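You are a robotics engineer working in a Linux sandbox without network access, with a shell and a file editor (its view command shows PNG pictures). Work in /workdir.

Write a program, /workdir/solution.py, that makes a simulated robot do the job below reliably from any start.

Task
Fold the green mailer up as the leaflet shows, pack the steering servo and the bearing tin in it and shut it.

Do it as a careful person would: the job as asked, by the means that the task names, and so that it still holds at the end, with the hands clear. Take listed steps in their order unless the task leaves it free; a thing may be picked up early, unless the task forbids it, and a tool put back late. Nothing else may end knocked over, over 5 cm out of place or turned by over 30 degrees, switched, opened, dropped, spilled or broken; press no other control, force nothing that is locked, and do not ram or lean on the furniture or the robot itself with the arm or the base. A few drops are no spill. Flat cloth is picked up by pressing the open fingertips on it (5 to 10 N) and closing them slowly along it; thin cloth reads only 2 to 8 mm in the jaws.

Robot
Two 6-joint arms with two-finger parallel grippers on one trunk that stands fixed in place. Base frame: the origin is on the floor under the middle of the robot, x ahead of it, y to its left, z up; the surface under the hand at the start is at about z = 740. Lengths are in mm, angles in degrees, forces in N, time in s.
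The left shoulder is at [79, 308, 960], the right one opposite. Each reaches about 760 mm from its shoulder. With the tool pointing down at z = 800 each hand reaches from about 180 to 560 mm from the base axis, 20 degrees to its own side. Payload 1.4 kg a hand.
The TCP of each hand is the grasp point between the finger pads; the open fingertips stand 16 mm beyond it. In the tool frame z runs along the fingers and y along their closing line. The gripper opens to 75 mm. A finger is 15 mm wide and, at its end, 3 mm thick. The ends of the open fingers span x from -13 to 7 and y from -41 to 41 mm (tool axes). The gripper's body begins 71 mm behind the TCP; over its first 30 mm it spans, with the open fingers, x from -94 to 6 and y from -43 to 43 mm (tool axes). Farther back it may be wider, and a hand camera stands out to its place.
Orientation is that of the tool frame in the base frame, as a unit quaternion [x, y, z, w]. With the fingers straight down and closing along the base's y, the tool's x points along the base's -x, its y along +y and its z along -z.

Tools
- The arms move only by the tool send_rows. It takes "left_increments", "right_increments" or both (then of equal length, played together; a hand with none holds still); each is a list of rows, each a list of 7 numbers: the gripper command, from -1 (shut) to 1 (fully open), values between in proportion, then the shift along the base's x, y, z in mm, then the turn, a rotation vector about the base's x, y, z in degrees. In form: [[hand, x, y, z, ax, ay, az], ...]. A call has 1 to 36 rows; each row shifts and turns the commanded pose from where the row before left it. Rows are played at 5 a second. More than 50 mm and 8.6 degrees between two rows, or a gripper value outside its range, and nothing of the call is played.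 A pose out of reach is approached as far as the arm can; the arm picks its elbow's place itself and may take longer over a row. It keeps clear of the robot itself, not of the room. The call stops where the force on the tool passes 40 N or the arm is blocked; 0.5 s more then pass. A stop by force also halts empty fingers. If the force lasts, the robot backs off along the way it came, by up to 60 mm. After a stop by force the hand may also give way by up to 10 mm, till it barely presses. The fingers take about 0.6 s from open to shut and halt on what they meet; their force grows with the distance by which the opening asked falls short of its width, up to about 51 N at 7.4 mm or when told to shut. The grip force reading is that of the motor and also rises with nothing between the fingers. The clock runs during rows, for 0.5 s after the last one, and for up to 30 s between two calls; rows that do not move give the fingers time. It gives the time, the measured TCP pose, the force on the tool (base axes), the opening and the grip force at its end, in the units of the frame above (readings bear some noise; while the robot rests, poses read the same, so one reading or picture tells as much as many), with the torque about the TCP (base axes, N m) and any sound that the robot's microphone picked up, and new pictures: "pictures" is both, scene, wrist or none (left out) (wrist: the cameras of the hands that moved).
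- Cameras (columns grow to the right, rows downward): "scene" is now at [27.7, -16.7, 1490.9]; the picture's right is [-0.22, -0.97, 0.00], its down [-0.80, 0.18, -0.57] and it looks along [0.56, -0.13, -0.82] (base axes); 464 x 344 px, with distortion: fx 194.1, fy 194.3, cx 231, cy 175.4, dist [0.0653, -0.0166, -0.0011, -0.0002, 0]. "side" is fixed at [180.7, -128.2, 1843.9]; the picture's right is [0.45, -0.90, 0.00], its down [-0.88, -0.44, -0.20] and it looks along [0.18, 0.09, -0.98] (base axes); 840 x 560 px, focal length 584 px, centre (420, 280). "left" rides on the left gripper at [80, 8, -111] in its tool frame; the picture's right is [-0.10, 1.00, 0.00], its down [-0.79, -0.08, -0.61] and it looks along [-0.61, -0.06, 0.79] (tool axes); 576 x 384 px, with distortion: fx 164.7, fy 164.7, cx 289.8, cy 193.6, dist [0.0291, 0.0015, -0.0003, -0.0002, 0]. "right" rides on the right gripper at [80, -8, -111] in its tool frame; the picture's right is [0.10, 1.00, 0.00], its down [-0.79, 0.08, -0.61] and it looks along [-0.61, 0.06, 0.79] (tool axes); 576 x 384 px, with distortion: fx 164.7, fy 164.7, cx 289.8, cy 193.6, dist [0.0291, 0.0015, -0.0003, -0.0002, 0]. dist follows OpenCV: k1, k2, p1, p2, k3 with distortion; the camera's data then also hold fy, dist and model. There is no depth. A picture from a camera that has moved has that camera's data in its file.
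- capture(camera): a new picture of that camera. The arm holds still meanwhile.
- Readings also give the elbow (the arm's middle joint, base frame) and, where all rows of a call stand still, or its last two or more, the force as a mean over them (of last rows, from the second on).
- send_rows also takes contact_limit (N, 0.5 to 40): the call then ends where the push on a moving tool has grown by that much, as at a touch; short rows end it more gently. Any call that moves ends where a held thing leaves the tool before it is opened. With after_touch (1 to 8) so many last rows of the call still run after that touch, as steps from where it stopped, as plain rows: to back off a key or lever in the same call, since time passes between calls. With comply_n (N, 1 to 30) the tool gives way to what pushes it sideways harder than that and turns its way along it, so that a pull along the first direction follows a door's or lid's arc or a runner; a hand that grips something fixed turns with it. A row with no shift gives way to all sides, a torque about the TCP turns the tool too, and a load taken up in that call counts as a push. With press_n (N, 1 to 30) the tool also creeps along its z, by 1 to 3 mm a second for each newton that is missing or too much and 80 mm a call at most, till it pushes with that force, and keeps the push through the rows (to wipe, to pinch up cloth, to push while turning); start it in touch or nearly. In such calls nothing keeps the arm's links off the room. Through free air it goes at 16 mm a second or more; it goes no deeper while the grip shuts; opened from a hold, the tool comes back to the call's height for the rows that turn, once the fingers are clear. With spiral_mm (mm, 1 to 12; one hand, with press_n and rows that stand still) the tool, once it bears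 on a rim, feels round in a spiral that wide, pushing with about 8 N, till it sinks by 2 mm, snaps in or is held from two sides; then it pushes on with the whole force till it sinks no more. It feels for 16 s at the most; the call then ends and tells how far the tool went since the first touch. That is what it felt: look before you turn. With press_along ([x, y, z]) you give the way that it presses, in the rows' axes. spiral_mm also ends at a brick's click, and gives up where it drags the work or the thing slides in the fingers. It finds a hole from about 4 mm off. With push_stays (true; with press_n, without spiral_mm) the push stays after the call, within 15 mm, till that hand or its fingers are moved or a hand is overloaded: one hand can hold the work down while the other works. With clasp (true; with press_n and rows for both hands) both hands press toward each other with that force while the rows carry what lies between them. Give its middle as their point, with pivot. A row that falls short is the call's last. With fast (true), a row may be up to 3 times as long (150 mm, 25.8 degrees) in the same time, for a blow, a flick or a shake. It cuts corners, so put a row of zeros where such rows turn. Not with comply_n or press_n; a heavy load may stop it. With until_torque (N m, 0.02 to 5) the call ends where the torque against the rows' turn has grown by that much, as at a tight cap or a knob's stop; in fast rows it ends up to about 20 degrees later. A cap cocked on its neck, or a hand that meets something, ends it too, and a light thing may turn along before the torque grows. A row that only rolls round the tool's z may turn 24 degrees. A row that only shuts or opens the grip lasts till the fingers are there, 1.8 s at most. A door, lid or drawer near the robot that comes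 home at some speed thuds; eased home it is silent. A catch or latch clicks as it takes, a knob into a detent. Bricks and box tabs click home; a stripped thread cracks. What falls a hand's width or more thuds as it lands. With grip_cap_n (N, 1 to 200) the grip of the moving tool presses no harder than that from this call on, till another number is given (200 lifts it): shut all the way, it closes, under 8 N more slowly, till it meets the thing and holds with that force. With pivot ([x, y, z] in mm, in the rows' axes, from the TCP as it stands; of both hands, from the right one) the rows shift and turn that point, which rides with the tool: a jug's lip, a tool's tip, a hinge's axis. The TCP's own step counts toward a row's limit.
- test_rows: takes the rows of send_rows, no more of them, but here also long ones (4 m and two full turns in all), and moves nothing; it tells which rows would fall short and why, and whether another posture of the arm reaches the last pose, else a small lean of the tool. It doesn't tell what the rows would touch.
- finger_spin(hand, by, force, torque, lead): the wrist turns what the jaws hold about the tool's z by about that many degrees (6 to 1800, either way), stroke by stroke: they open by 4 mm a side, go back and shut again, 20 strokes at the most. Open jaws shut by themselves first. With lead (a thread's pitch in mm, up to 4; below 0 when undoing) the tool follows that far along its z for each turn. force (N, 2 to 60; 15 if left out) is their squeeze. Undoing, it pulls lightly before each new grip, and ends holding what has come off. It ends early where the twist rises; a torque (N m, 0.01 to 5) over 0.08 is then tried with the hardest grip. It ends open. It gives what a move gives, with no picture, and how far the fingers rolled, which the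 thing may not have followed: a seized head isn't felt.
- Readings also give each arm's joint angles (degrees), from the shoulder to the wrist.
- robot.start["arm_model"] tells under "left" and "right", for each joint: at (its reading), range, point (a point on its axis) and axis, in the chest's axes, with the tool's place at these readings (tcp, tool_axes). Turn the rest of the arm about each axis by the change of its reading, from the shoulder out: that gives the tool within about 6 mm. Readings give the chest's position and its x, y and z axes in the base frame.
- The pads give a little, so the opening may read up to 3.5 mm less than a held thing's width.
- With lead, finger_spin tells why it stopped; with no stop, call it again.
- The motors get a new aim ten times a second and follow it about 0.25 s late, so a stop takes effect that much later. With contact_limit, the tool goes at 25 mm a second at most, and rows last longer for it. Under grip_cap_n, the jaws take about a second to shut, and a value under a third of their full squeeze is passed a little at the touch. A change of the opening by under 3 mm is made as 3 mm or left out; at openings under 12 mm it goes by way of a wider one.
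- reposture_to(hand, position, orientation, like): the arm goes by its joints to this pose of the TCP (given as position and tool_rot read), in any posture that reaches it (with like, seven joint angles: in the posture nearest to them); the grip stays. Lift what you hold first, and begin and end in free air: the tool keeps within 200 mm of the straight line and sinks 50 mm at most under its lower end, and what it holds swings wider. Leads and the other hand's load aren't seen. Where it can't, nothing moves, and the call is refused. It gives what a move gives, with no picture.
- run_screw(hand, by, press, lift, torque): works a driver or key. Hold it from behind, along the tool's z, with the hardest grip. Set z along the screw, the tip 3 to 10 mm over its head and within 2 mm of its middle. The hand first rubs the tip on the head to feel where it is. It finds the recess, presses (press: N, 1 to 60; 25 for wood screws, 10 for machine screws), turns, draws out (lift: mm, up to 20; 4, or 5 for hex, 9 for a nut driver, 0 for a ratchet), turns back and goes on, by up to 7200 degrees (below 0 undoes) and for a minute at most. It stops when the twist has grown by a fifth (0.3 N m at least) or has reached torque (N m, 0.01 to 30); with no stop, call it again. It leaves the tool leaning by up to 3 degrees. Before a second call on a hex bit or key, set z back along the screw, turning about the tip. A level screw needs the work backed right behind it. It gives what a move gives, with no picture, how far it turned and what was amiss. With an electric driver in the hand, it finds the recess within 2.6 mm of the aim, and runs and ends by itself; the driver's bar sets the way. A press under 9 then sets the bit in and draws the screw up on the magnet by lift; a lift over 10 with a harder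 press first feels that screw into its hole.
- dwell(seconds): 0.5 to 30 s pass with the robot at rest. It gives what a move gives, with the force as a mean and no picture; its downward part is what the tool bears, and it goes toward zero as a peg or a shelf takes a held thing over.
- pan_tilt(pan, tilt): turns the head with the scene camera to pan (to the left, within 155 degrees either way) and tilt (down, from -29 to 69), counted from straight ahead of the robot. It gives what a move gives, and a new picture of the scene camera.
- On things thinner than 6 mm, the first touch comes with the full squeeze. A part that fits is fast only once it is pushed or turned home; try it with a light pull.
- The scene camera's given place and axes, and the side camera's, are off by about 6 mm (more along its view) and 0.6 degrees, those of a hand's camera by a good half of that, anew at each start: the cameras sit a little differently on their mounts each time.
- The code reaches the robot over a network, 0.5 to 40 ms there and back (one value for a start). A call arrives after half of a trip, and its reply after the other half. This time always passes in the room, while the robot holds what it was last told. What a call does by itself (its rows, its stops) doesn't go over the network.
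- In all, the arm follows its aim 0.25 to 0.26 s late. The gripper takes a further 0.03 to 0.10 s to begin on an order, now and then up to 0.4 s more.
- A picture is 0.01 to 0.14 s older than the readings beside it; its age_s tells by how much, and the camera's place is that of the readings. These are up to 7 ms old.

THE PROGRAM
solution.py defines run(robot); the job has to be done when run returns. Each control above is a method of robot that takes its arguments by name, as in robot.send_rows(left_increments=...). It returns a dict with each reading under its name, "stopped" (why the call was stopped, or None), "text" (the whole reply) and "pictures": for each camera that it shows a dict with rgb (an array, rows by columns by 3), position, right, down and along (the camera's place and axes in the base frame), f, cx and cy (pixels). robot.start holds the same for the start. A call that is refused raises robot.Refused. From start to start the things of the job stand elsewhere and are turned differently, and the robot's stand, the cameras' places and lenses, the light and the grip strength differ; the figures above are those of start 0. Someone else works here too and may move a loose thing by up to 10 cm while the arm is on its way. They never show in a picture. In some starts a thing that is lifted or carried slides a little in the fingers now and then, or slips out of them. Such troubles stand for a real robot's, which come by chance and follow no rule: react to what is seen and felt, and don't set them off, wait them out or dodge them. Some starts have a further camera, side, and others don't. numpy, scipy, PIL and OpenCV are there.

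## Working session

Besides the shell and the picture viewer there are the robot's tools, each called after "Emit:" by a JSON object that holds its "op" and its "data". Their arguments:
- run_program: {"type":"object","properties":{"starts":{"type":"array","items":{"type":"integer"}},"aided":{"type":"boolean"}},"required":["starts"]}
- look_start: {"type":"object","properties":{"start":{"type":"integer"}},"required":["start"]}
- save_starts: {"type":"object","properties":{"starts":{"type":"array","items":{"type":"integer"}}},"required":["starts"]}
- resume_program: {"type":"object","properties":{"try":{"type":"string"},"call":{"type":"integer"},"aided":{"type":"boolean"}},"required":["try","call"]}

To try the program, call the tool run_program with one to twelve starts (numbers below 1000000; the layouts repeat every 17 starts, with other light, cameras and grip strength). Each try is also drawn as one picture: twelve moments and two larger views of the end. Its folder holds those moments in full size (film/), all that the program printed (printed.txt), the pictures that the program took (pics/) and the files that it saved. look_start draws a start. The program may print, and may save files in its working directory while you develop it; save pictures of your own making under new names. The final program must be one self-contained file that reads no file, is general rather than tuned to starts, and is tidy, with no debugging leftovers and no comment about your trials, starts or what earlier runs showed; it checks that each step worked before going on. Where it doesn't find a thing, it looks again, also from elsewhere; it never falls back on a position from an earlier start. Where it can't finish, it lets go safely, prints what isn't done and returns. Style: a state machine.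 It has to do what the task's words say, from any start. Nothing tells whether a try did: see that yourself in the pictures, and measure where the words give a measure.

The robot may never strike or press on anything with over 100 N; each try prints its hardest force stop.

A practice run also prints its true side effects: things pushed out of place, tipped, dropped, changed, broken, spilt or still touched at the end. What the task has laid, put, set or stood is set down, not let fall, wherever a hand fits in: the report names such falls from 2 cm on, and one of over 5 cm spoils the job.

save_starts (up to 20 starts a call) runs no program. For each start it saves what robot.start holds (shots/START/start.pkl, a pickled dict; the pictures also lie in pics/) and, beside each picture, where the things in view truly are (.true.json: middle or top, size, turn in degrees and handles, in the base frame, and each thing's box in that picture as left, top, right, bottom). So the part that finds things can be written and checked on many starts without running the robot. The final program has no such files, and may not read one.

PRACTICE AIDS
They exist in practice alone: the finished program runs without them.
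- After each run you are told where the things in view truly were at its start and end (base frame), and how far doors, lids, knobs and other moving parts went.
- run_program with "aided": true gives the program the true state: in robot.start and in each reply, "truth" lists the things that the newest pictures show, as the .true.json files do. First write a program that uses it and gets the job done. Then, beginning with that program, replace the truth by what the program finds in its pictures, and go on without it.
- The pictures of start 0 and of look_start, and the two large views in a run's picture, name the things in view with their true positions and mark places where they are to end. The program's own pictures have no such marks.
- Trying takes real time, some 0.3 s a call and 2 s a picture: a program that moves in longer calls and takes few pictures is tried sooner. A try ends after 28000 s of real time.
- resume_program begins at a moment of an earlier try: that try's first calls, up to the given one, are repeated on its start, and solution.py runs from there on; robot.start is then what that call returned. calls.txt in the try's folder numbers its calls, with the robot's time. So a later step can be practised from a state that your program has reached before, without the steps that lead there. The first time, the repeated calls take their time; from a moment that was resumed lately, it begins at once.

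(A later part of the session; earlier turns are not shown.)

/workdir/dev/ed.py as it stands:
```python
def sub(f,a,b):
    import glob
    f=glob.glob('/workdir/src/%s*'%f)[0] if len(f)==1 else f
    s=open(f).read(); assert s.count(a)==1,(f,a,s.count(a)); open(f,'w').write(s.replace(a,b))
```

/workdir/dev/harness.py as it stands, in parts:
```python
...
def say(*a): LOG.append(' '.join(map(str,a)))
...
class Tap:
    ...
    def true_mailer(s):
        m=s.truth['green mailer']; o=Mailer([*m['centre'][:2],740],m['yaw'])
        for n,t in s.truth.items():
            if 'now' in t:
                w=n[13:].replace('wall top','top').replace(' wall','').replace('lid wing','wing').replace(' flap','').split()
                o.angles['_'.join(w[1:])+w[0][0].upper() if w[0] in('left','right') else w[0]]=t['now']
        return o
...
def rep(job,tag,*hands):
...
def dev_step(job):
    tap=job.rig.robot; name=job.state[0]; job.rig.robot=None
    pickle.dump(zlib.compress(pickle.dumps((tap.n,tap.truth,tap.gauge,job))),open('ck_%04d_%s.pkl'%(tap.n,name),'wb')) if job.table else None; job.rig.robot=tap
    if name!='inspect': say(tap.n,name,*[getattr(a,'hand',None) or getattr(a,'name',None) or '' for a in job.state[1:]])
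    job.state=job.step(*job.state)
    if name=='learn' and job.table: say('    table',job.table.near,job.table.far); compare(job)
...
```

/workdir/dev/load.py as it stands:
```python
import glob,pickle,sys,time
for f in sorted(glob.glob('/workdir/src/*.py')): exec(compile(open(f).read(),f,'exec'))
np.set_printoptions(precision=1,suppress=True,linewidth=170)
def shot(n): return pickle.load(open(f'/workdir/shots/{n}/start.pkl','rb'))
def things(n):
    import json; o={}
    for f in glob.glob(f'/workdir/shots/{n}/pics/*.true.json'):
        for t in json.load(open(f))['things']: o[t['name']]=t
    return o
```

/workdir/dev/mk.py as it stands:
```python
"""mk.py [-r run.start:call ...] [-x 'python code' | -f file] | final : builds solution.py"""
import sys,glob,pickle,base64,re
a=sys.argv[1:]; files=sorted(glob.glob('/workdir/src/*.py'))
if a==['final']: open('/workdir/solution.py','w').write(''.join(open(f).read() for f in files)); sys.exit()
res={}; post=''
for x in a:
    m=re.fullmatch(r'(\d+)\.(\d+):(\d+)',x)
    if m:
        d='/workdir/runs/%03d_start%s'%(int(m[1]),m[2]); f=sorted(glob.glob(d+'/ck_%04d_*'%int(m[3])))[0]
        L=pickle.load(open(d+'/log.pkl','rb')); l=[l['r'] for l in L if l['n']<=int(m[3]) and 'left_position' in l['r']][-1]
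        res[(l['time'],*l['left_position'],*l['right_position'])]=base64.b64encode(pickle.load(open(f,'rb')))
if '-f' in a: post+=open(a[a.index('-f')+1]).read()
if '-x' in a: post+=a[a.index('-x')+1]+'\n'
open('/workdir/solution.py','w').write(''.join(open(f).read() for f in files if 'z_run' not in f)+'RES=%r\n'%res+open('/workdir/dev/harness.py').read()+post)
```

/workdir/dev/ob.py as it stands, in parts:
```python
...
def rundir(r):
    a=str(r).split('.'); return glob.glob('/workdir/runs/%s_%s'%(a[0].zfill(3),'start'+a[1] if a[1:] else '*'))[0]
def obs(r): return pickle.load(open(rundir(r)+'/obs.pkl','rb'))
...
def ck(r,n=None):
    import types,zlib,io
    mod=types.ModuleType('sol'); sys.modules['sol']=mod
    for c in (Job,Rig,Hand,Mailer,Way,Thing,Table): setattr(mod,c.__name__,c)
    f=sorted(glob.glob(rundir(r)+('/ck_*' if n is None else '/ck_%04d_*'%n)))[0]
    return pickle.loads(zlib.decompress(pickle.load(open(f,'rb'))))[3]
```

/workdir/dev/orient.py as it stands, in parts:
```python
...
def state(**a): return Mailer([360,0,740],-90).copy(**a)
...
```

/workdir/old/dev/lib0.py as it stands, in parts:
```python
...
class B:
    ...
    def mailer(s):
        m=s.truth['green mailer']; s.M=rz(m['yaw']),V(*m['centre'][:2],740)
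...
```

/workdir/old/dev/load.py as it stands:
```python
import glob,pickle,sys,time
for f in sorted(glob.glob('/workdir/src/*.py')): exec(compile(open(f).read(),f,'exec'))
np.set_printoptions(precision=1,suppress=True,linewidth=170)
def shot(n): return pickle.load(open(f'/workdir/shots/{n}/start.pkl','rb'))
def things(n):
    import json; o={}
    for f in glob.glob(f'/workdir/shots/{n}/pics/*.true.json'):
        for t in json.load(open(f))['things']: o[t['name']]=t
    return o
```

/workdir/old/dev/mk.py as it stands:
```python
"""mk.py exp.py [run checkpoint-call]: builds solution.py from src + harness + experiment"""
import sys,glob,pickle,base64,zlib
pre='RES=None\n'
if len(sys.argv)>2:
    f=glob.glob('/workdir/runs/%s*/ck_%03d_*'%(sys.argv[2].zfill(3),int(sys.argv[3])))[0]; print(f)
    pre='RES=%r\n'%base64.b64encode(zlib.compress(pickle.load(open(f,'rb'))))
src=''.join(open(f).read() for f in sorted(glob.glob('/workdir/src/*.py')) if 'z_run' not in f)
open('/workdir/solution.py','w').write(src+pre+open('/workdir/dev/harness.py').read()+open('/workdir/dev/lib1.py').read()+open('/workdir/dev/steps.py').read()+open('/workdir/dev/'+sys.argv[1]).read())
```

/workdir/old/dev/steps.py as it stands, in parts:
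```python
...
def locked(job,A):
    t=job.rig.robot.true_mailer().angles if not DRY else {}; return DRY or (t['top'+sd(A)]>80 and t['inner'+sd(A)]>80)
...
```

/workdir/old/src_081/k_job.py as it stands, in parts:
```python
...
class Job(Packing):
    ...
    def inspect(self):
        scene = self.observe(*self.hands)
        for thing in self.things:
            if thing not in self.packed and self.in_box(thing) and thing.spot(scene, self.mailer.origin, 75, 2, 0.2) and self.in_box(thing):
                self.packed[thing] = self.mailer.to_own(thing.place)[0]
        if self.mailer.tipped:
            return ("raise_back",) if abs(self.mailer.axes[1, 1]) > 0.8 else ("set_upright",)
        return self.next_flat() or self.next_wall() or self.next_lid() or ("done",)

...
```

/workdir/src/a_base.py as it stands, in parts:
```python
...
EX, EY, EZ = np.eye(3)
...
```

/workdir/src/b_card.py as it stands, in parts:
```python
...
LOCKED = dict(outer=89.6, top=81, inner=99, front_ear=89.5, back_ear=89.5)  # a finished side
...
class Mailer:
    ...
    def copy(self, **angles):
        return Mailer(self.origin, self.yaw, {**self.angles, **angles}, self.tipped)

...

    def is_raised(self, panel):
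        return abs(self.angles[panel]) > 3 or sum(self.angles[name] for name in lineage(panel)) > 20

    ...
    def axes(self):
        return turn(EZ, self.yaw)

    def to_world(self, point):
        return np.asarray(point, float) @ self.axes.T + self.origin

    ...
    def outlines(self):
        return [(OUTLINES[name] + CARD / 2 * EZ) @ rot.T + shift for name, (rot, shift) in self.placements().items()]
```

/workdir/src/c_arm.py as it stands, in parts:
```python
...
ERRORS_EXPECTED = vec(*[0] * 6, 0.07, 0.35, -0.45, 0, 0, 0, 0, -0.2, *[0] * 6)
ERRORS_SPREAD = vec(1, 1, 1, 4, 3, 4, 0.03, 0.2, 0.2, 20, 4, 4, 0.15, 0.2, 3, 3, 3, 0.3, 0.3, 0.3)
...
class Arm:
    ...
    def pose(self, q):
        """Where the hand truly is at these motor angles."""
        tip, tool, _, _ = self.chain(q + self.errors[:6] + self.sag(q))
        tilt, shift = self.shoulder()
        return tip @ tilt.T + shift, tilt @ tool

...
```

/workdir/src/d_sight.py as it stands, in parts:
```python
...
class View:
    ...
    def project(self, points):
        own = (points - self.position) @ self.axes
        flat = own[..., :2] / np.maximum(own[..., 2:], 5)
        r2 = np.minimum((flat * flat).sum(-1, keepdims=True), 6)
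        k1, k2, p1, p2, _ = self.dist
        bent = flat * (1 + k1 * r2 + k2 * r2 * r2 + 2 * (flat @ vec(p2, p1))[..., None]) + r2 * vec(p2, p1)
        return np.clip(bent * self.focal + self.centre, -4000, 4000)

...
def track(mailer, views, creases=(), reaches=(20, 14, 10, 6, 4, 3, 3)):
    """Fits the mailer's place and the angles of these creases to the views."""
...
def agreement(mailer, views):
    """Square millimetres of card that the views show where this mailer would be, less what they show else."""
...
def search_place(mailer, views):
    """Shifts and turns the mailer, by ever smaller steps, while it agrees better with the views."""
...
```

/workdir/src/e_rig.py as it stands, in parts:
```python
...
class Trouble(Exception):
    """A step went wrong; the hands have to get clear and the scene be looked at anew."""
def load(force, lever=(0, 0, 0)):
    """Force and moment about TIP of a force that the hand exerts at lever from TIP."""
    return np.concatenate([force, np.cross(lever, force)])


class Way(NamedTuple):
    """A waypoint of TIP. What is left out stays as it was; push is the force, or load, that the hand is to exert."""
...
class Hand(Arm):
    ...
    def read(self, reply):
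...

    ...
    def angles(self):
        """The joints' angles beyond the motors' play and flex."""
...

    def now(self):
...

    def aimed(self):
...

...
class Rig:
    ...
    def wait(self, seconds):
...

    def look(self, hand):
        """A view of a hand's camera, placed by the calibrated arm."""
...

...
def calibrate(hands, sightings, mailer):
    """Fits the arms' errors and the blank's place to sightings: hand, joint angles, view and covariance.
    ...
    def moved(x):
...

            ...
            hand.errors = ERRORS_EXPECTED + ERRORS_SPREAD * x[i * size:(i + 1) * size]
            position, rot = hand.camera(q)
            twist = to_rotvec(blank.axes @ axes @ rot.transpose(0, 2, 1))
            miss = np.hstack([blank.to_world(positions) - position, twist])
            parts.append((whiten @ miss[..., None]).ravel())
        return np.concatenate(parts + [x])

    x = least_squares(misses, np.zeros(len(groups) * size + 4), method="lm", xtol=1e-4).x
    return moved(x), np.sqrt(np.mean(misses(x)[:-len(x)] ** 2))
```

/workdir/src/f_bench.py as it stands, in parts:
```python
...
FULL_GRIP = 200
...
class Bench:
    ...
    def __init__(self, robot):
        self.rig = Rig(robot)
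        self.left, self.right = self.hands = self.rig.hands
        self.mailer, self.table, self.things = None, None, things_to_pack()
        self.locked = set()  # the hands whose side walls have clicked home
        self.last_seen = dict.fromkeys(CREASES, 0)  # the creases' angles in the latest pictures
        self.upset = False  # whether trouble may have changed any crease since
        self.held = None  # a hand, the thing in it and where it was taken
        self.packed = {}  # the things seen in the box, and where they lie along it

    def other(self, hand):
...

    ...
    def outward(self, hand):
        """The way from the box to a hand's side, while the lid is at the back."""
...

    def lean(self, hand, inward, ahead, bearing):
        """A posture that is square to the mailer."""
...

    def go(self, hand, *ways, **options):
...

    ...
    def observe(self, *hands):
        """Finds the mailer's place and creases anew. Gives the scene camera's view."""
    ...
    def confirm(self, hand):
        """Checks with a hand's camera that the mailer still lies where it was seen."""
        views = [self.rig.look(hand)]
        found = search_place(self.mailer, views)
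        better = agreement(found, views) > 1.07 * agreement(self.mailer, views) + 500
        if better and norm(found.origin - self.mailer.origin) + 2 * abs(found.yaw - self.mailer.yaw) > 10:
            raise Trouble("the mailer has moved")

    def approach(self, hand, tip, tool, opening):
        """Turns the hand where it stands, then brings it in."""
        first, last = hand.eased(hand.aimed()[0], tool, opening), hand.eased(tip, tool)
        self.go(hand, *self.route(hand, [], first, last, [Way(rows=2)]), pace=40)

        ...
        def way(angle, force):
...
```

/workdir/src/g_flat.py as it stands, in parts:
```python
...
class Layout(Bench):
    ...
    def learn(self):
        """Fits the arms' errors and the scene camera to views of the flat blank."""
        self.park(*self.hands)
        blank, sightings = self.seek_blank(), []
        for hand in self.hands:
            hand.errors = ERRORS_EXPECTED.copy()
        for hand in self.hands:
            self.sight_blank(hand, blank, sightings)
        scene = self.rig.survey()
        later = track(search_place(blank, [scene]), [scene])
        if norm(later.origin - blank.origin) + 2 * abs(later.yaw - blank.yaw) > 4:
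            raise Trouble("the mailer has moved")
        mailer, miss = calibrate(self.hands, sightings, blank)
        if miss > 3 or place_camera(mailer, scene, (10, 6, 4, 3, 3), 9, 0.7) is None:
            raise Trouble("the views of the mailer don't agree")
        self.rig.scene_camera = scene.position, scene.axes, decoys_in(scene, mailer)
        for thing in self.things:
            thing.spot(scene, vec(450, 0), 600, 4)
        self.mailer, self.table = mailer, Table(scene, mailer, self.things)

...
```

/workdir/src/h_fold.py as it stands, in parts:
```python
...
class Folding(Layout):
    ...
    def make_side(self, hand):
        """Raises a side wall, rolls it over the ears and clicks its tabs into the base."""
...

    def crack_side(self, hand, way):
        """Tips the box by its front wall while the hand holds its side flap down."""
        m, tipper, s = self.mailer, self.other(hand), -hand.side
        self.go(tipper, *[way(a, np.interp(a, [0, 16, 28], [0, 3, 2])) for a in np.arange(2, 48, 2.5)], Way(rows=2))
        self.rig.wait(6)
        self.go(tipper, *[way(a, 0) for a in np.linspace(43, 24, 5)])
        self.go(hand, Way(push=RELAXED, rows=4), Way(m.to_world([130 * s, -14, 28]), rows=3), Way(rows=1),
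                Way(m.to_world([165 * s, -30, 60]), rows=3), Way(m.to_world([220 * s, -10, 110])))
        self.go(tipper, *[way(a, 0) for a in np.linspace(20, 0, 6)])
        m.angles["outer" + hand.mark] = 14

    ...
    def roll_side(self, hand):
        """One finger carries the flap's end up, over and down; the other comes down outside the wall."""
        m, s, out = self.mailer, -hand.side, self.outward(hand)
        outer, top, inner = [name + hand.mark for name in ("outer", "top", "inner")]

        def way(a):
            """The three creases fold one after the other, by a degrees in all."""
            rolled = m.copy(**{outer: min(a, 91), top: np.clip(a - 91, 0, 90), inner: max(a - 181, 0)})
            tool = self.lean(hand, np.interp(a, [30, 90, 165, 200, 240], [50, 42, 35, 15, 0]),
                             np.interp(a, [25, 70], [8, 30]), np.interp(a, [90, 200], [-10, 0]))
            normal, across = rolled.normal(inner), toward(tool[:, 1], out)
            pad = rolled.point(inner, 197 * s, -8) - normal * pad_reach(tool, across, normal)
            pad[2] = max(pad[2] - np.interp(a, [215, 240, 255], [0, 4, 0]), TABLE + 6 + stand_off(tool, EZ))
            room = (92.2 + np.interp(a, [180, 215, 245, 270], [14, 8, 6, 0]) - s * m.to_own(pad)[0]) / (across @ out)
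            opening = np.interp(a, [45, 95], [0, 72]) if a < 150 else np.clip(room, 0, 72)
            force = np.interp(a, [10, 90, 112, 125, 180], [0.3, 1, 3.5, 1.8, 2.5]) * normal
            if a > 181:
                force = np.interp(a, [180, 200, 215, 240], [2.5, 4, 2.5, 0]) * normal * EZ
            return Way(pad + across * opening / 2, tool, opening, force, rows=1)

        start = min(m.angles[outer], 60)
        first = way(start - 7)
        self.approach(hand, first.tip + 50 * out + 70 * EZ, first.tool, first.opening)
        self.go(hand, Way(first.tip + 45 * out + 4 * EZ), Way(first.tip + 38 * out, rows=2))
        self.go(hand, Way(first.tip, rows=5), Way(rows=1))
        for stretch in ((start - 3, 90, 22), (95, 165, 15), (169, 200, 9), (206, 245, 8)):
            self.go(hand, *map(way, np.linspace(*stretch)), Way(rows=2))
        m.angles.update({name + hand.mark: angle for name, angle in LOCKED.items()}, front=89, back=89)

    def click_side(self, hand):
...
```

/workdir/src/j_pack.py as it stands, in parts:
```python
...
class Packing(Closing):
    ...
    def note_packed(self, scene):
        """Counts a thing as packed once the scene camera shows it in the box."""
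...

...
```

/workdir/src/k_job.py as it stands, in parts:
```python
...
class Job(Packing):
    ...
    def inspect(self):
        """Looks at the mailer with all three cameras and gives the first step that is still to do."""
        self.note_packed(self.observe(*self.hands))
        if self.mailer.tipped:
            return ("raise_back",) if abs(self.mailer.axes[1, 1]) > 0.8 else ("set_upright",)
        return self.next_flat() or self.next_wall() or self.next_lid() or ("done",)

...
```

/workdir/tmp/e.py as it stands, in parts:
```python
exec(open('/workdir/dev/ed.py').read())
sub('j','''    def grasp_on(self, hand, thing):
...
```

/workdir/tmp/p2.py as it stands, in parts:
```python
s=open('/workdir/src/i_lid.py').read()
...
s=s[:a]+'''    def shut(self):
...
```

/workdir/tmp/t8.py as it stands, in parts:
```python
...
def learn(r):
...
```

```bash
cd /workdir && cat > tmp/t9.py <<'E'
exec(open('/workdir/tmp/t8.py').read().split("if __name__")[0])
import re
for r in sys.argv[1:]:
    job,got=learn(r); m,miss=got['out']
    a,b=r.split('.'); log=open('/workdir/runs/%03d_start%s/log.txt'%(int(a),b)).read()
    e=np.array(re.findall(r' -?\d+ e\((-?\d+),(-?\d+)\) ',log),float)
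    print(r,m.origin[:2].round(0),'%.0f'%m.yaw,'dist %.0f'%norm(m.origin[:2]-[355,0]),'miss %.2f'%miss,'n',[sum(s[0] is h for s in got['s']) for h in job.hands],'maxsig %.1f'%max(abs((h.errors-ERRORS_EXPECTED)/ERRORS_SPREAD).max() for h in job.hands),'e',e[4:].mean(0),e[4:].std(0),'minJ4',min(s[1][2] for s in got['s']).round())
E
python3 tmp/t9.py 96.2009 96.2011 96.2014 96.2015 96.2016 96.2017 96.2018 96.2019 96.2020 96.2022 98.3002 98.3008
```

```text
96.2009 [311.  51.] -63 dist 68 miss 0.72 n [9, 9] maxsig 3.3 e [-0.5 -0.6] [0.6 0.6] minJ4 79.0
96.2011 [257.  92.] -96 dist 134 miss 0.75 n [9, 9] maxsig 3.0 e [ 0.4 -0.5] [0.6 0.6] minJ4 64.0
96.2014 [ 404. -179.] -107 dist 186 miss 0.73 n [9, 8] maxsig 3.3 e [1.8 0.6] [0.6 0.7] minJ4 21.0
96.2015 [481.  57.] -83 dist 139 miss 0.66 n [9, 9] maxsig 1.7 e [-1.2  0.2] [0.6 0.6] minJ4 35.0
96.2016 [ 465. -132.] -64 dist 172 miss 0.76 n [8, 8] maxsig 1.9 e [-0.8  0.3] [0.7 0.6] minJ4 38.0
96.2017 [440. 130.] -70 dist 156 miss 0.70 n [8, 8] maxsig 2.0 e [ 0.8 -0.7] [0.7 0.7] minJ4 39.0
96.2018 [472.  -3.] -78 dist 117 miss 0.75 n [9, 8] maxsig 2.6 e [-0.5  0.3] [0.6 0.5] minJ4 57.0
96.2019 [284.  65.] -78 dist 97 miss 0.68 n [9, 9] maxsig 2.0 e [ 0.9 -0.3] [0.6 0.5] minJ4 69.0
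96.2020 [294.  -2.] -118 dist 61 miss 0.72 n [9, 9] maxsig 2.1 e [ 0.2 -0.7] [0.6 0.6] minJ4 90.0
96.2022 [250. -24.] -123 dist 108 miss 0.68 n [9, 9] maxsig 2.9 e [-0.4  0.8] [0.6 0.9] minJ4 87.0
98.3002 [ 469. -133.] -64 dist 176 miss 2.01 n [8, 8] maxsig 3.7 e [3.  1.5] [1.1 1.3] minJ4 27.0
98.3008 [250. -24.] -122 dist 108 miss 0.82 n [9, 9] maxsig 2.4 e [-0.4  0.6] [0.6 0.8] minJ4 87.0
```

```bash
cd /workdir && python3 - <<'E'
exec(open('/workdir/tmp/t8.py').read().split("if __name__")[0])
job,got=learn('98.3002'); S=got['s']
for i in range(8):
    print(i,'%.2f'%calibrate(job.hands,S[:i]+S[i+1:],got['blank'])[1],end='; ')
print()
L=pickle.load(open('/workdir/runs/098_start3002/log.pkl','rb'))
for l in L[3:24]:
    r=l['r']; print(l['n'],l['name'],l['rows'],r.get('left_position'),r.get('left_wrist_force'),r.get('left_joint angles'),[k for k in r if 'reach' in k or 'note' in k], (L[l['n']]['r'].get('truth') or [{}])[0].get('centre') )
fs=sorted(glob.glob('/workdir/runs/098_start3002/pics/*left.png'))[1:9]
ims=[]
for s in S[:8]:
    v=s[2]; im=v.rgb[...,::-1].astype('uint8').copy()
    for o in got['blank'].outlines(): cv2.polylines(im,[np.round(v.project(o)*8).astype(np.int32)],True,(0,0,255),1,cv2.LINE_AA,3)
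    ims.append(cv2.resize(im,None,fx=.8,fy=.8))
ims.append(0*ims[0]); cv2.imwrite('/workdir/tmp/a.png',np.vstack([np.hstack(ims[i:i+3]) for i in (0,3,6)]))
E
```

```text
0 1.92; 1 0.90; 2 2.00; 3 2.01; 4 2.03; 5 1.97; 6 1.80; 7 1.98; 
3 capture 0 None None None [] [473.0, -131.0, 741.0]
4 send_rows 15 [405.9, -73.2, 912.3] [-4.5, 5.5, -1.6] [45.7, 52.3, 0.0, 44.0, 66.7, 89.5, 15.6] [] [473.0, -131.0, 741.0]
5 capture 0 None None None [] [473.0, -131.0, 741.0]
6 send_rows 9 [423.6, -156.5, 836.4] [-3.8, 5.8, -0.6] [51.0, 70.7, 0.0, 27.3, 57.1, 83.8, -17.9] [] [473.0, -131.0, 741.0]
7 capture 0 None None None [] [473.0, -131.0, 741.0]
8 send_rows 6 [376.9, -4.7, 840.8] [3.4, -2.1, -0.7] [37.1, 24.1, 0.0, 115.4, 6.9, 61.4, -44.7] [] [473.0, -131.0, 741.0]
9 capture 0 None None None [] [473.0, -131.0, 741.0]
10 send_rows 17 [434.8, 8.7, 851.7] [-6.4, 2.0, 0.5] [22.7, 41.7, 0.0, 90.1, 24.7, 50.0, 30.4] [] [473.0, -131.0, 741.0]
11 capture 0 None None None [] [473.0, -131.0, 741.0]
12 send_rows 11 [358.0, -46.0, 861.2] [-4.9, 6.2, -0.8] [48.8, 51.7, 0.0, 56.1, 73.9, 102.8, 70.2] [] [473.0, -131.0, 741.0]
13 capture 0 None None None [] [473.0, -131.0, 741.0]
14 send_rows 11 [351.4, -140.0, 836.1] [3.9, -5.0, -1.0] [63.3, 47.6, 0.0, 74.8, 30.4, 118.9, 26.7] [] [473.0, -131.0, 741.0]
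15 capture 0 None None None [] [473.0, -131.0, 741.0]
16 send_rows 14 [440.0, -99.8, 885.0] [-5.1, 7.9, -1.1] [55.7, 63.2, 0.0, 35.3, 65.0, 109.4, -54.0] [] [473.0, -131.0, 741.0]
17 capture 0 None None None [] [473.0, -131.0, 741.0]
18 send_rows 7 [448.5, -6.6, 906.3] [3.2, -3.8, 0.0] [43.2, 21.5, 0.0, 108.4, 9.1, 90.0, -76.6] [] [473.0, -131.0, 741.0]
19 capture 0 None None None [] [473.0, -131.0, 741.0]
20 send_rows 13 [403.3, -65.7, 834.4] [-5.7, 4.7, -0.2] [46.4, 49.2, 0.0, 67.4, 44.6, 87.9, -3.1] [] [473.0, -131.0, 741.0]
21 capture 0 None None None [] [473.0, -131.0, 741.0]
22 send_rows 24 [224.2, 438.6, 958.3] [3.8, 1.6, 1.2] [-35.2, -6.8, 0.0, 115.4, 68.9, 87.7, -34.7] [] [473.0, -131.0, 741.0]
23 send_rows 9 [223.7, 439.1, 958.2] [2.4, 1.6, 1.3] [-35.2, -6.8, 0.0, 115.5, 68.9, 88.1, -34.4] [] [473.0, -131.0, 741.0]
```

View /workdir/tmp/a.png

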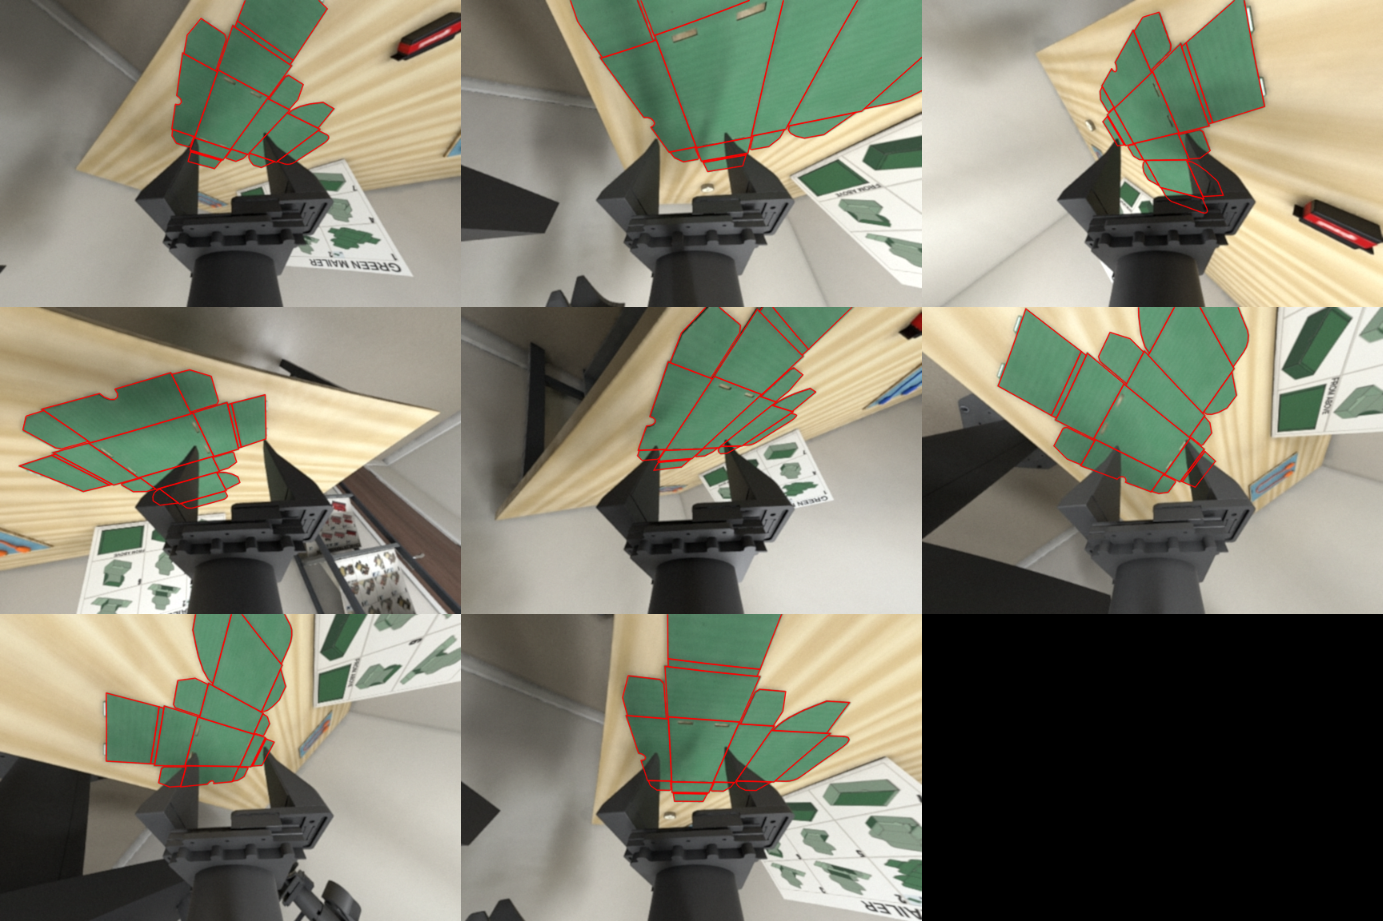

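```bash
cd /workdir && python3 - <<'E'
exec(open('/workdir/dev/ob.py').read())
np.set_printoptions(precision=1,suppress=True,linewidth=170)
for r in '96.2009 96.2011 96.2014 96.2015 96.2016 96.2017 96.2018 96.2019 96.2020 96.2022 98.3002 98.3008'.split():
    L=pickle.load(open(rundir(r)+'/log.pkl','rb')); O=obs(r); job=ck(r,int(sorted(glob.glob(rundir(r)+'/ck_*make_side*'))[0].split('ck_')[1][:4]))
    out=[]
    for l in L:
        if 'click_side' in l['at'] and l['rows'] in(11,):
            c=[o for o in O if o[0]=='cmd' and o[1]==l['n']][0]; h=job.left if c[2]=='left' else job.right
            h.read(l['r']); h.push=c[6]; h.heading=c[5]
            cz=h.pose(c[4][None])[0][0][2]
            out.append('%s z%.1f cmd%.1f F%s w%.1f %s'%(c[2][0],h.now()[0][2]-740,cz-740,np.round(l['r'][c[2]+'_wrist_force']).astype(int),h.width,(l['r'].get('heard') or '').count('click')))
    print(r,' | '.join(out))
E
```

```text
96.2009 r z25.0 cmd27.6 F[2 3 1] w8.4 0 | l z25.1 cmd26.4 F[ 2 -4  1] w8.4 0
96.2011 r z25.5 cmd26.9 F[2 1 1] w8.4 0 | l z24.8 cmd28.3 F[ 3 -4  1] w8.5 0
96.2014 r z25.0 cmd28.4 F[2 2 1] w8.6 0 | l z26.8 cmd29.1 F[ 3 -3  0] w8.6 0
96.2015 r z27.1 cmd27.0 F[2 2 1] w8.4 0 | l z26.1 cmd30.3 F[ 2 -3  0] w8.4 0
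96.2016 r z26.4 cmd27.9 F[3 3 1] w8.6 0 | r z26.3 cmd34.4 F[-1 -1 -3] w14.9 0 | l z28.1 cmd27.2 F[ 3 -5  1] w8.4 0
96.2017 r z26.1 cmd28.1 F[1 3 0] w8.7 0 | l z25.4 cmd27.3 F[ 3 -3 -1] w8.4 0
96.2018 r z23.0 cmd24.5 F[2 3 1] w8.7 0 | r z22.1 cmd31.0 F[ 0  0 -3] w14.8 0 | r z23.1 cmd31.0 F[ 0  0 -2] w15.1 2 | l z26.8 cmd28.4 F[ 2 -4  1] w8.4 0
96.2019 r z24.7 cmd26.8 F[2 2 1] w8.4 0 | l z26.3 cmd28.7 F[ 3 -3  1] w8.4 0
96.2020 r z24.5 cmd27.4 F[2 3 0] w8.2 0 | l z25.3 cmd29.6 F[ 2 -3  0] w8.6 0
96.2022 r z24.1 cmd27.3 F[2 2 0] w8.3 0 | l z27.8 cmd28.2 F[ 2 -4  1] w8.3 0
98.3002 r z28.0 cmd27.6 F[2 2 3] w8.5 0 | l z23.1 cmd34.9 F[ 0 -4  0] w8.5 0
98.3008 r z25.0 cmd27.5 F[3 3 1] w8.5 0 | l z26.6 cmd28.0 F[ 3 -3  1] w8.5 0
```

```bash
cd /workdir && python3 - <<'E'
exec(open('/workdir/dev/ob.py').read())
np.set_printoptions(precision=1,suppress=True,linewidth=170)
for r in '96.2009 96.2011 96.2014 96.2015 96.2016 96.2017 96.2018 96.2019 96.2020 96.2022 98.3002 98.3008'.split():
    L=pickle.load(open(rundir(r)+'/log.pkl','rb')); O=obs(r); job=ck(r,int(sorted(glob.glob(rundir(r)+'/ck_*make_side*'))[0].split('ck_')[1][:4]))
    out=[]
    for l in L:
        if 'click_side' in l['at'] and l['rows'] in(10,):
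            c=[o for o in O if o[0]=='cmd' and o[1]==l['n']][0]; h=job.left if c[2]=='left' else job.right
            if c[6][2]>-5: continue
            h.read(l['r']); h.push=c[6]; h.heading=c[5]
            cz=h.pose(c[4][None])[0][0][2]
            out.append('%s z%.1f cmd%.1f F%s w%.1f %s'%(c[2][0],h.now()[0][2]-740,cz-740,np.round(l['r'][c[2]+'_wrist_force']).astype(int),h.width,(l['r'].get('heard') or '').count('click')))
    print(r,' | '.join(out))
E
```

```text
96.2009 r z7.0 cmd-37.6 F[ 1  0 16] w9.3 2 | l z5.6 cmd-36.4 F[ 1 -2 12] w9.3 2
96.2011 r z9.8 cmd-39.1 F[ 1  1 16] w9.4 2 | l z7.2 cmd-37.1 F[ 1 -1 15] w9.2 2
96.2014 r z20.6 cmd-38.3 F[-6 -1 27] w8.9 0 | r z12.9 cmd-42.4 F[-2  0 22] w9.2 2 | l z7.6 cmd-37.2 F[ 0  0 14] w9.2 2
96.2015 r z7.8 cmd-37.7 F[ 1  1 14] w9.4 2 | l z8.1 cmd-35.4 F[ 0  0 14] w9.2 2
96.2016 r z21.4 cmd-37.0 F[-4  0 26] w8.6 0 | r z18.0 cmd-40.8 F[-5  0 29] w8.9 0 | r z16.7 cmd-44.3 F[-4 -1 28] w9.1 2 | l z12.7 cmd-35.6 F[ 0 -2 16] w9.4 2
96.2017 r z24.1 cmd-38.8 F[-5 -2 28] w8.7 0 | r z18.6 cmd-43.1 F[-4 -2 26] w9.3 2 | l z5.6 cmd-37.1 F[ 0 -2 14] w9.3 2
96.2018 r z19.4 cmd-40.0 F[-4 -1 26] w8.7 0 | r z15.3 cmd-43.8 F[-4 -2 28] w8.7 0 | r z4.2 cmd-47.3 F[ 1  2 19] w9.2 0 | r z19.5 cmd-31.5 F[-3 -1 22] w8.8 0 | l z8.0 cmd-37.1 F[ 1  0 17] w9.3 2
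96.2019 r z8.5 cmd-37.8 F[ 0  1 15] w9.4 2 | l z10.5 cmd-35.5 F[ 0 -1 15] w9.4 2
96.2020 r z7.4 cmd-41.1 F[ 0  2 15] w9.2 2 | l z6.3 cmd-35.7 F[ 0  0 14] w9.2 2
96.2022 r z6.1 cmd-36.5 F[ 0  2 18] w9.4 2 | l z6.9 cmd-35.2 F[ 0  0 14] w9.4 2
98.3002 r z5.2 cmd-34.8 F[ 0  1 15] w9.5 2 | l z7.5 cmd-31.7 F[-2 -1 19] w9.5 2
98.3008 r z6.0 cmd-36.8 F[ 1  1 18] w9.2 2 | l z5.6 cmd-35.8 F[ 1 -1 12] w9.5 2
```

```bash
cd /workdir
cat > tmp/x.py <<'E'
def experiment(job):
    hand=job.left
    def click(hand):
        m, tool = job.mailer, job.lean(hand, 0, 30, 0)
        def astride(width, height, opening, push=0, rows=2):
            return Way(m.to_world([-hand.side * (92.2 - width / 2), -8, height]), tool, opening, -push * EZ, rows)
        job.go(hand, astride(28, 22, 28), astride(20, 22, 20), astride(10, 22, 0), Way(rows=5), grip_cap_n=FULL_GRIP)
        rep(job,'squeezed',hand)
        job.rig.wait(30); job.rig.wait(20)
        job.go(hand, astride(10, 22, 0), astride(10, 24, 35), Way(rows=2))
        rep(job,'opened',hand)
        clear = hand.aimed()[0] + 62 * EZ - 15 * m.axes[:, 1]
        aside = clear + 110 * job.outward(hand) + 18 * EZ
        job.go(hand, Way(clear), Way(aside, job.lean(hand, 15, 15, 0)), grip_cap_n=FULL_GRIP)
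        rep(job,'clear',hand)
    job.click_side=click
    job.make_side(hand)
    job.observe(*job.hands)
    t=job.rig.robot.true_mailer().angles; say('true',[(k,t[k]) for k in t if k[-1]=='L'], 'seen',[(k,round(job.mailer.angles[k])) for k in t if k[-1]=='L'])
    del job.click_side
    job.state=('inspect',)
    for _ in range(4):
        dev_step(job)
        if len(job.locked)==2: break
    say('locked',len(job.locked))
E
python3 dev/mk.py 98.3008:344 -f tmp/x.py
```

```text
(no output)
```

Emit:
{"op": "resume_program", "data": {"try": "098_start3008", "call": 344, "aided": true}}

```text
start 3008: the program ran to its end; ended at 1053 s after 123 calls; force stops 0; side effects: none; picture: runs/100_start3008/film.png
truly, at the start (base frame, mm): green mailer middle [246.0, -22.0, 741.0], turned -122.0 degrees; steering servo middle [349.0, 315.0, 750.0], turned -114.0 degrees; green mailer inside top [249.0, -24.0, 743.0], turned -122.0 degrees; bearing tin middle [337.0, -327.0, 748.0], turned -58.0 degrees; green mailer left outer wall middle [310.0, 80.0, 741.0], turned to -0.0 degrees (shut 90.0, open 0.0); green mailer left wall top middle [328.0, 108.0, 741.0], turned to 0.0 degrees (shut 90.0, open 0.0); green mailer left inner wall middle [345.0, 135.0, 741.0], turned to 0.0 degrees (shut 90.0, open 0.0); green mailer left front ear middle [236.0, 116.0, 741.0], turned to -0.0 degrees (shut 90.0, open 0.0); green mailer left back ear middle [375.0, 28.0, 741.0], turned to 0.0 degrees (shut 90.0, open 0.0); green mailer front wall middle [176.0, 23.0, 741.0], turned to 0.0 degrees (shut 90.0, open 0.0); green mailer back wall middle [317.0, -66.0, 741.0], turned to -0.0 degrees (shut 90.0, open 0.0); green mailer right back ear middle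 [256.0, -160.0, 741.0], turned to 0.0 degrees (shut 90.0, open 0.0); green mailer right lid wing middle [332.0, -196.0, 741.0], turned to 0.0 degrees (shut 90.0, open 0.0); green mailer left lid wing middle [440.0, -25.0, 741.0], turned to 0.0 degrees (shut 90.0, open 0.0); green mailer lid middle [386.0, -110.0, 741.0], turned to -0.0 degrees (shut 90.0, open 0.0); green mailer right outer wall middle [182.0, -124.0, 741.0], turned to -0.0 degrees (shut 90.0, open 0.0)
truly, at the end (base frame, mm): green mailer middle [398.0, 2.0, 741.0], turned -95.0 degrees; steering servo middle [402.0, 433.0, 750.0], turned 180.0 degrees; green mailer inside top [402.0, 2.0, 743.0], turned -95.0 degrees; bearing tin middle [402.0, -431.0, 748.0], turned -104.0 degrees; green mailer right wall top middle [390.0, -85.0, 801.0], turned to 81.9 degrees (shut 90.0, open 0.0); green mailer right inner wall middle [390.0, -81.0, 772.0], turned to 97.3 degrees (shut 90.0, open 0.0); green mailer right outer wall middle [389.0, -89.0, 771.0], turned to 89.6 degrees (shut 90.0, open 0.0); green mailer front wall middle [344.0, 7.0, 771.0], turned to 89.4 degrees (shut 90.0, open 0.0); green mailer left inner wall middle [411.0, 140.0, 791.0], turned to 40.8 degrees (shut 90.0, open 0.0); green mailer right back ear middle [420.0, -88.0, 770.0], turned to 89.5 degrees (shut 90.0, open 0.0); green mailer right lid wing middle [438.0, -103.0, 853.0], turned to 1.1 degrees (shut 90.0, open 0.0); green mailer left wall top middle [412.0, 150.0, 761.0], turned to 56.5 degrees (shut 90.0, open 0.0); green mailer lid middle [448.0, -3.0, 853.0], turned to 5.8 degrees (shut 90.0, open 0.0); green mailer left lid wing middle [457.0, 98.0, 853.0], turned to 0.9 degrees (shut 90.0, open 0.0); green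 mailer left outer wall middle [410.0, 121.0, 750.0], turned to 15.8 degrees (shut 90.0, open 0.0); green mailer back wall middle [452.0, -3.0, 771.0], turned to 89.4 degrees (shut 90.0, open 0.0)
truly, parts that move: green mailer left outer wall turns from 90 (shut) to 0 (open) degrees: -0 at the start, -0 to 90.4 on the way, 15.8 at the end; green mailer left wall top turns from 90 (shut) to 0 (open) degrees: 0 at the start, 0 to 102 on the way, 56.5 at the end; green mailer left inner wall turns from 90 (shut) to 0 (open) degrees: 0 at the start, 0 to 109.3 on the way, 40.8 at the end; green mailer left front ear turns from 90 (shut) to 0 (open) degrees: -0 at the start, -14.7 to 143.3 on the way, 85.3 at the end; green mailer left back ear turns from 90 (shut) to 0 (open) degrees: 0 at the start, -10.6 to 139.6 on the way, 83.1 at the end; green mailer front wall turns from 90 (shut) to 0 (open) degrees: 0 at the start, 0 to 141.9 on the way, 89.4 at the end; green mailer back wall turns from 90 (shut) to 0 (open) degrees: -0 at the start, -0 to 89.4 on the way, 89.4 at the end; green mailer right back ear turns from 90 (shut) to 0 (open) degrees: 0 at the start, -10.6 to 140.5 on the way, 89.5 at the end
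locked 1
```

```bash
cd /workdir && python3 dev/mk.py final; cat runs/100_start3008/log.txt | cut -c1-260
```

```text
     (399,1) -90 e(-2,1) 0.5  oL=22(-0)
      372 squeezed  L(-85,-3,27) e(2,5,5) r(1,-0,-0) F(5,2,0) w8 oL=90 tL=72 iL=109 feL=90 beL=90 (397,2) -90 t1
      376 opened  L(-83,-4,27) e(4,4,3) r(1,-1,-1) F(1,-0,-0) w35 oL=88 tL=70 iL=87 (397,3) -90 t1
      378 clear  L(-199,-19,104) e(-1,3,0) r(1,1,1) F(1,-5,0) w35 oL=51 tL=55 iL=63 (397,3) -90 t2
     (401,1) -90 e(0,1) 0.3  tL=55(+26) iL=63(+30) feL=85(+4) beL=85(+4)
true [('outerL', 51.3), ('topL', 54.7), ('innerL', 62.6), ('front_earL', 85.3), ('back_earL', 84.7), ('wingL', 1.0)] seen [('outerL', 52), ('topL', 81), ('innerL', 93), ('front_earL', 89), ('back_earL', 88), ('wingL', 1)]
     (400,1) -90 e(-0,1) 0.2  tL=55(+26) iL=63(+30)
387 make_side left
     (400,1) -92 e(-3,2) 0.6 TILT2 tL=55(+26) iL=63(+26)
     (402,-1) -93 e(-0,0) 0.3  oL=23(-1) tL=59(+22) iL=43(-23)
430 make_side left
     (403,-1) -95 e(-1,2) 0.6 TILT4 tL=59(+22) iL=43(-25) wL=1(-6)
locked 1
```

View /workdir/runs/100_start3008/film.png

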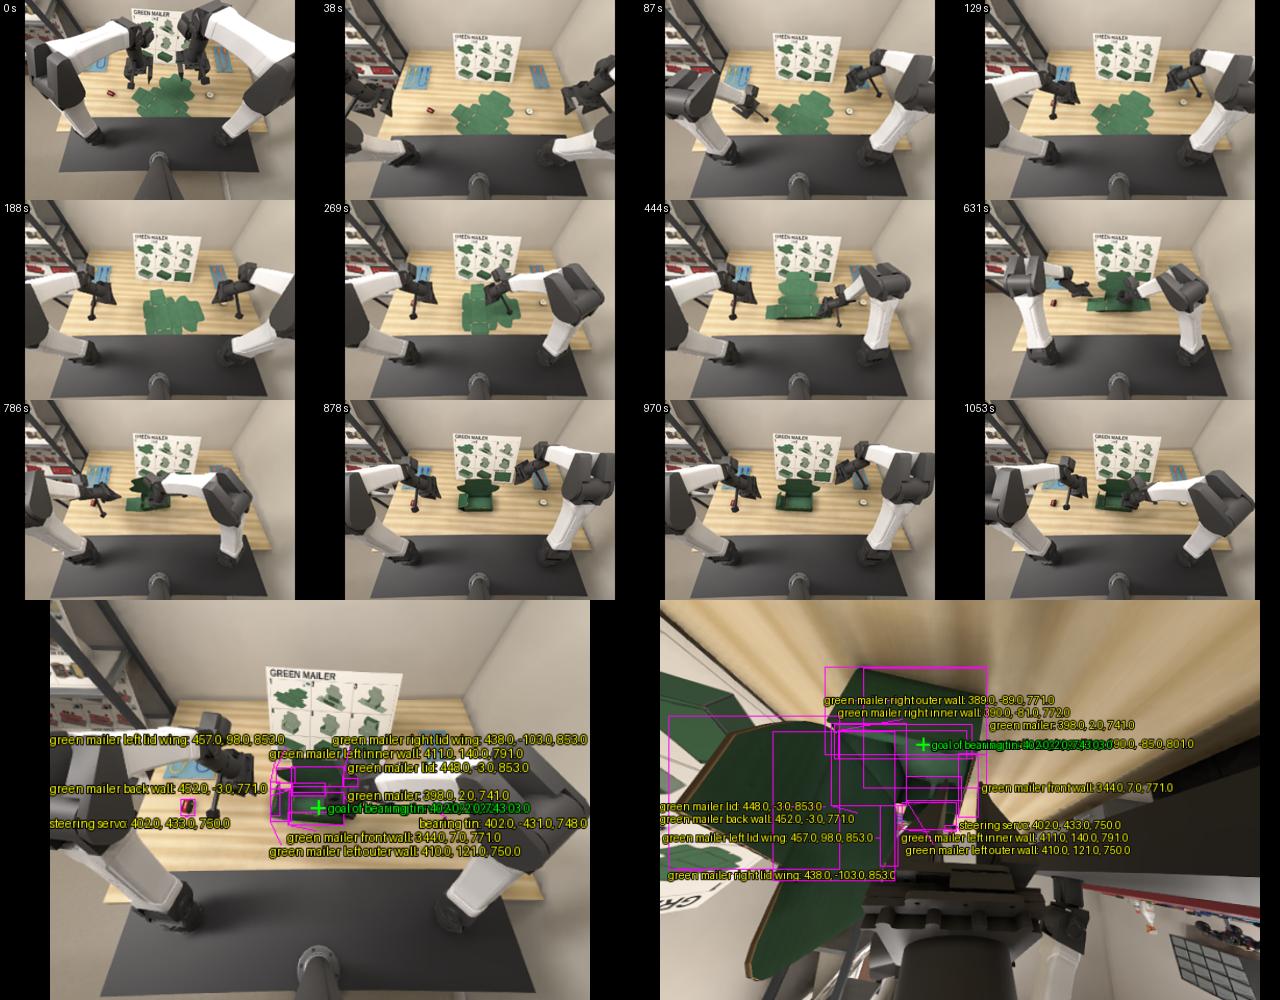

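```bash
cd /workdir
python3 - <<'E'
exec(open('/workdir/dev/ed.py').read())
sub('e','''    return moved(x), np.sqrt(np.mean(misses(x)[:-len(x)] ** 2))
''','''    return moved(x), np.sqrt(np.mean(misses(x)[:-len(x)] ** 2))


def agreeing(hands, sightings, mailer):
    """The sightings without those, three at most, that spoil the fit of the rest."""
    for _ in range(3):
        options = [sightings] + [sightings[:i] + sightings[i + 1:] for i in range(len(sightings))]
        misses = [calibrate(hands, option, mailer)[1] for option in options]
        if min(misses) > 0.8 * misses[0]:
            break
        sightings = options[np.argmin(misses)]
    return sightings
''')
sub('g','''        later = track(search_place(blank, [scene]), [scene])
        if norm(later.origin - blank.origin) + 2 * abs(later.yaw - blank.yaw) > 4:
            raise Trouble("the mailer has moved")
        mailer, miss = calibrate(self.hands, sightings, blank)
        if miss > 3 or''','''        if blank.gap(track(search_place(blank, [scene]), [scene])) > 4:
            raise Trouble("the mailer has moved")
        mailer, miss = calibrate(self.hands, agreeing(self.hands, sightings, blank), blank)
        if miss > 2 or''')
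sub('b','''    def is_raised(self, panel):''','''    def gap(self, other):
        """About how far the card moves from this place to the other's."""
        return norm(other.origin - self.origin) + 2 * abs(other.yaw - self.yaw)

    def is_raised(self, panel):''')
sub('f','''        """Checks with a hand's camera that the mailer still lies where it was seen."""
        views = [self.rig.look(hand)]
        found = search_place(self.mailer, views)
        better = agreement(found, views) > 1.07 * agreement(self.mailer, views) + 500
        if better and norm(found.origin - self.mailer.origin) + 2 * abs(found.yaw - self.mailer.yaw) > 10:
            raise Trouble("the mailer has moved")
''','''        """Checks with a hand's camera that the mailer still lies where it was seen.

        The same finding again, after all cameras have had a new look, is this camera's own error."""
        views = [self.rig.look(hand)]
        found = search_place(self.mailer, views)
        better = agreement(found, views) > 1.07 * agreement(self.mailer, views) + 500
        if better and found.gap(self.mailer) > 10 and not (self.alarm and found.gap(self.alarm) < 10):
            self.alarm = found
            raise Trouble("the mailer has moved")
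''')
sub('f','''        self.held = None  # a hand''','''        self.alarm = None  # where a hand's camera last showed the mailer to have moved to
        self.held = None  # a hand''')
sub('h','''        start = min(m.angles[outer], 60)
        first = way(start - 7)
        self.approach(hand, first.tip + 50 * out + 70 * EZ, first.tool, first.opening)
        self.go(hand, Way(first.tip + 45 * out + 4 * EZ), Way(first.tip + 38 * out, rows=2))
        self.go(hand, Way(first.tip, rows=5), Way(rows=1))
        for stretch in ((start - 3, 90, 22), (95, 165, 15), (169, 200, 9), (206, 245, 8)):
            self.go(hand, *map(way, np.linspace(*stretch)), Way(rows=2))
        m.angles.update({name + hand.mark: angle for name, angle in LOCKED.items()}, front=89, back=89)
''','''        start, curled = min(m.angles[outer], 60), m.angles[inner] > 20
        first = way(169 if curled else start - 7)
        self.approach(hand, first.tip + 50 * out + 70 * EZ, first.tool, first.opening)
        if curled:  # it has sprung back from an earlier roll, and the lower finger stands it up again
            self.go(hand, Way(first.tip + 70 * out + 8 * EZ), Way(first.tip - 12 * out + 8 * EZ, rows=12), Way(rows=1))
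        else:
            self.go(hand, Way(first.tip + 45 * out + 4 * EZ), Way(first.tip + 38 * out, rows=2))
            self.go(hand, Way(first.tip, rows=5), Way(rows=1))
        for stretch in ((start - 3, 90, 22), (95, 165, 15), (169, 200, 9), (206, 245, 8))[2 * curled:]:
            self.go(hand, *map(way, np.linspace(*stretch)), Way(rows=2))
        m.roll(hand.mark)
''')
sub('b','''    def gap(self, other):''','''    def roll(self, side):
        """Takes the wall of side L or R to be finished."""
        self.angles.update({name + side: angle for name, angle in LOCKED.items()}, front=89, back=89)

    def gap(self, other):''')
sub('h','''    def crack_side(self, hand, way):''','''    def note_locked(self):
        """Counts a side wall as locked once it stands by itself, since a loose one springs back."""
        for hand in self.hands:
            if self.mailer.angles["outer" + hand.mark] > 82:
                self.mailer.roll(hand.mark)
                self.locked.add(hand)

    def crack_side(self, hand, way):''')
sub('k','''        self.note_packed(self.observe(*self.hands))
''','''        scene = self.observe(*self.hands)
        self.note_locked()
        self.note_packed(scene)
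''')
E
grep -n "" runs/100_start3008/calls.txt | sed -n '1,3p;385,389p'; ls runs/100_start3008 | grep ck
```

```text
1:1 3.9 s send_rows
2:2 5.0 s pan_tilt
3:3 5.1 s capture
385:385 882.1 s capture
386:386 882.2 s capture
387:387 882.2 s capture
388:388 887.0 s send_rows
389:389 887.0 s capture
ck_0383_inspect.pkl
ck_0387_make_side.pkl
ck_0426_inspect.pkl
ck_0430_make_side.pkl
```

```bash
cd /workdir && cat > tmp/x.py <<'E'
def patch(job): job.alarm=None
TRACE=('roll_side',)
STOP=lambda job: job.state[0] in('fold_wing','shift') or job.tries['make_side',job.left]>2+(TAP.log[0]['n']>400)*0
E
python3 dev/mk.py 100.3008:387 100.3008:430 -f tmp/x.py
```

```text
(no output)
```

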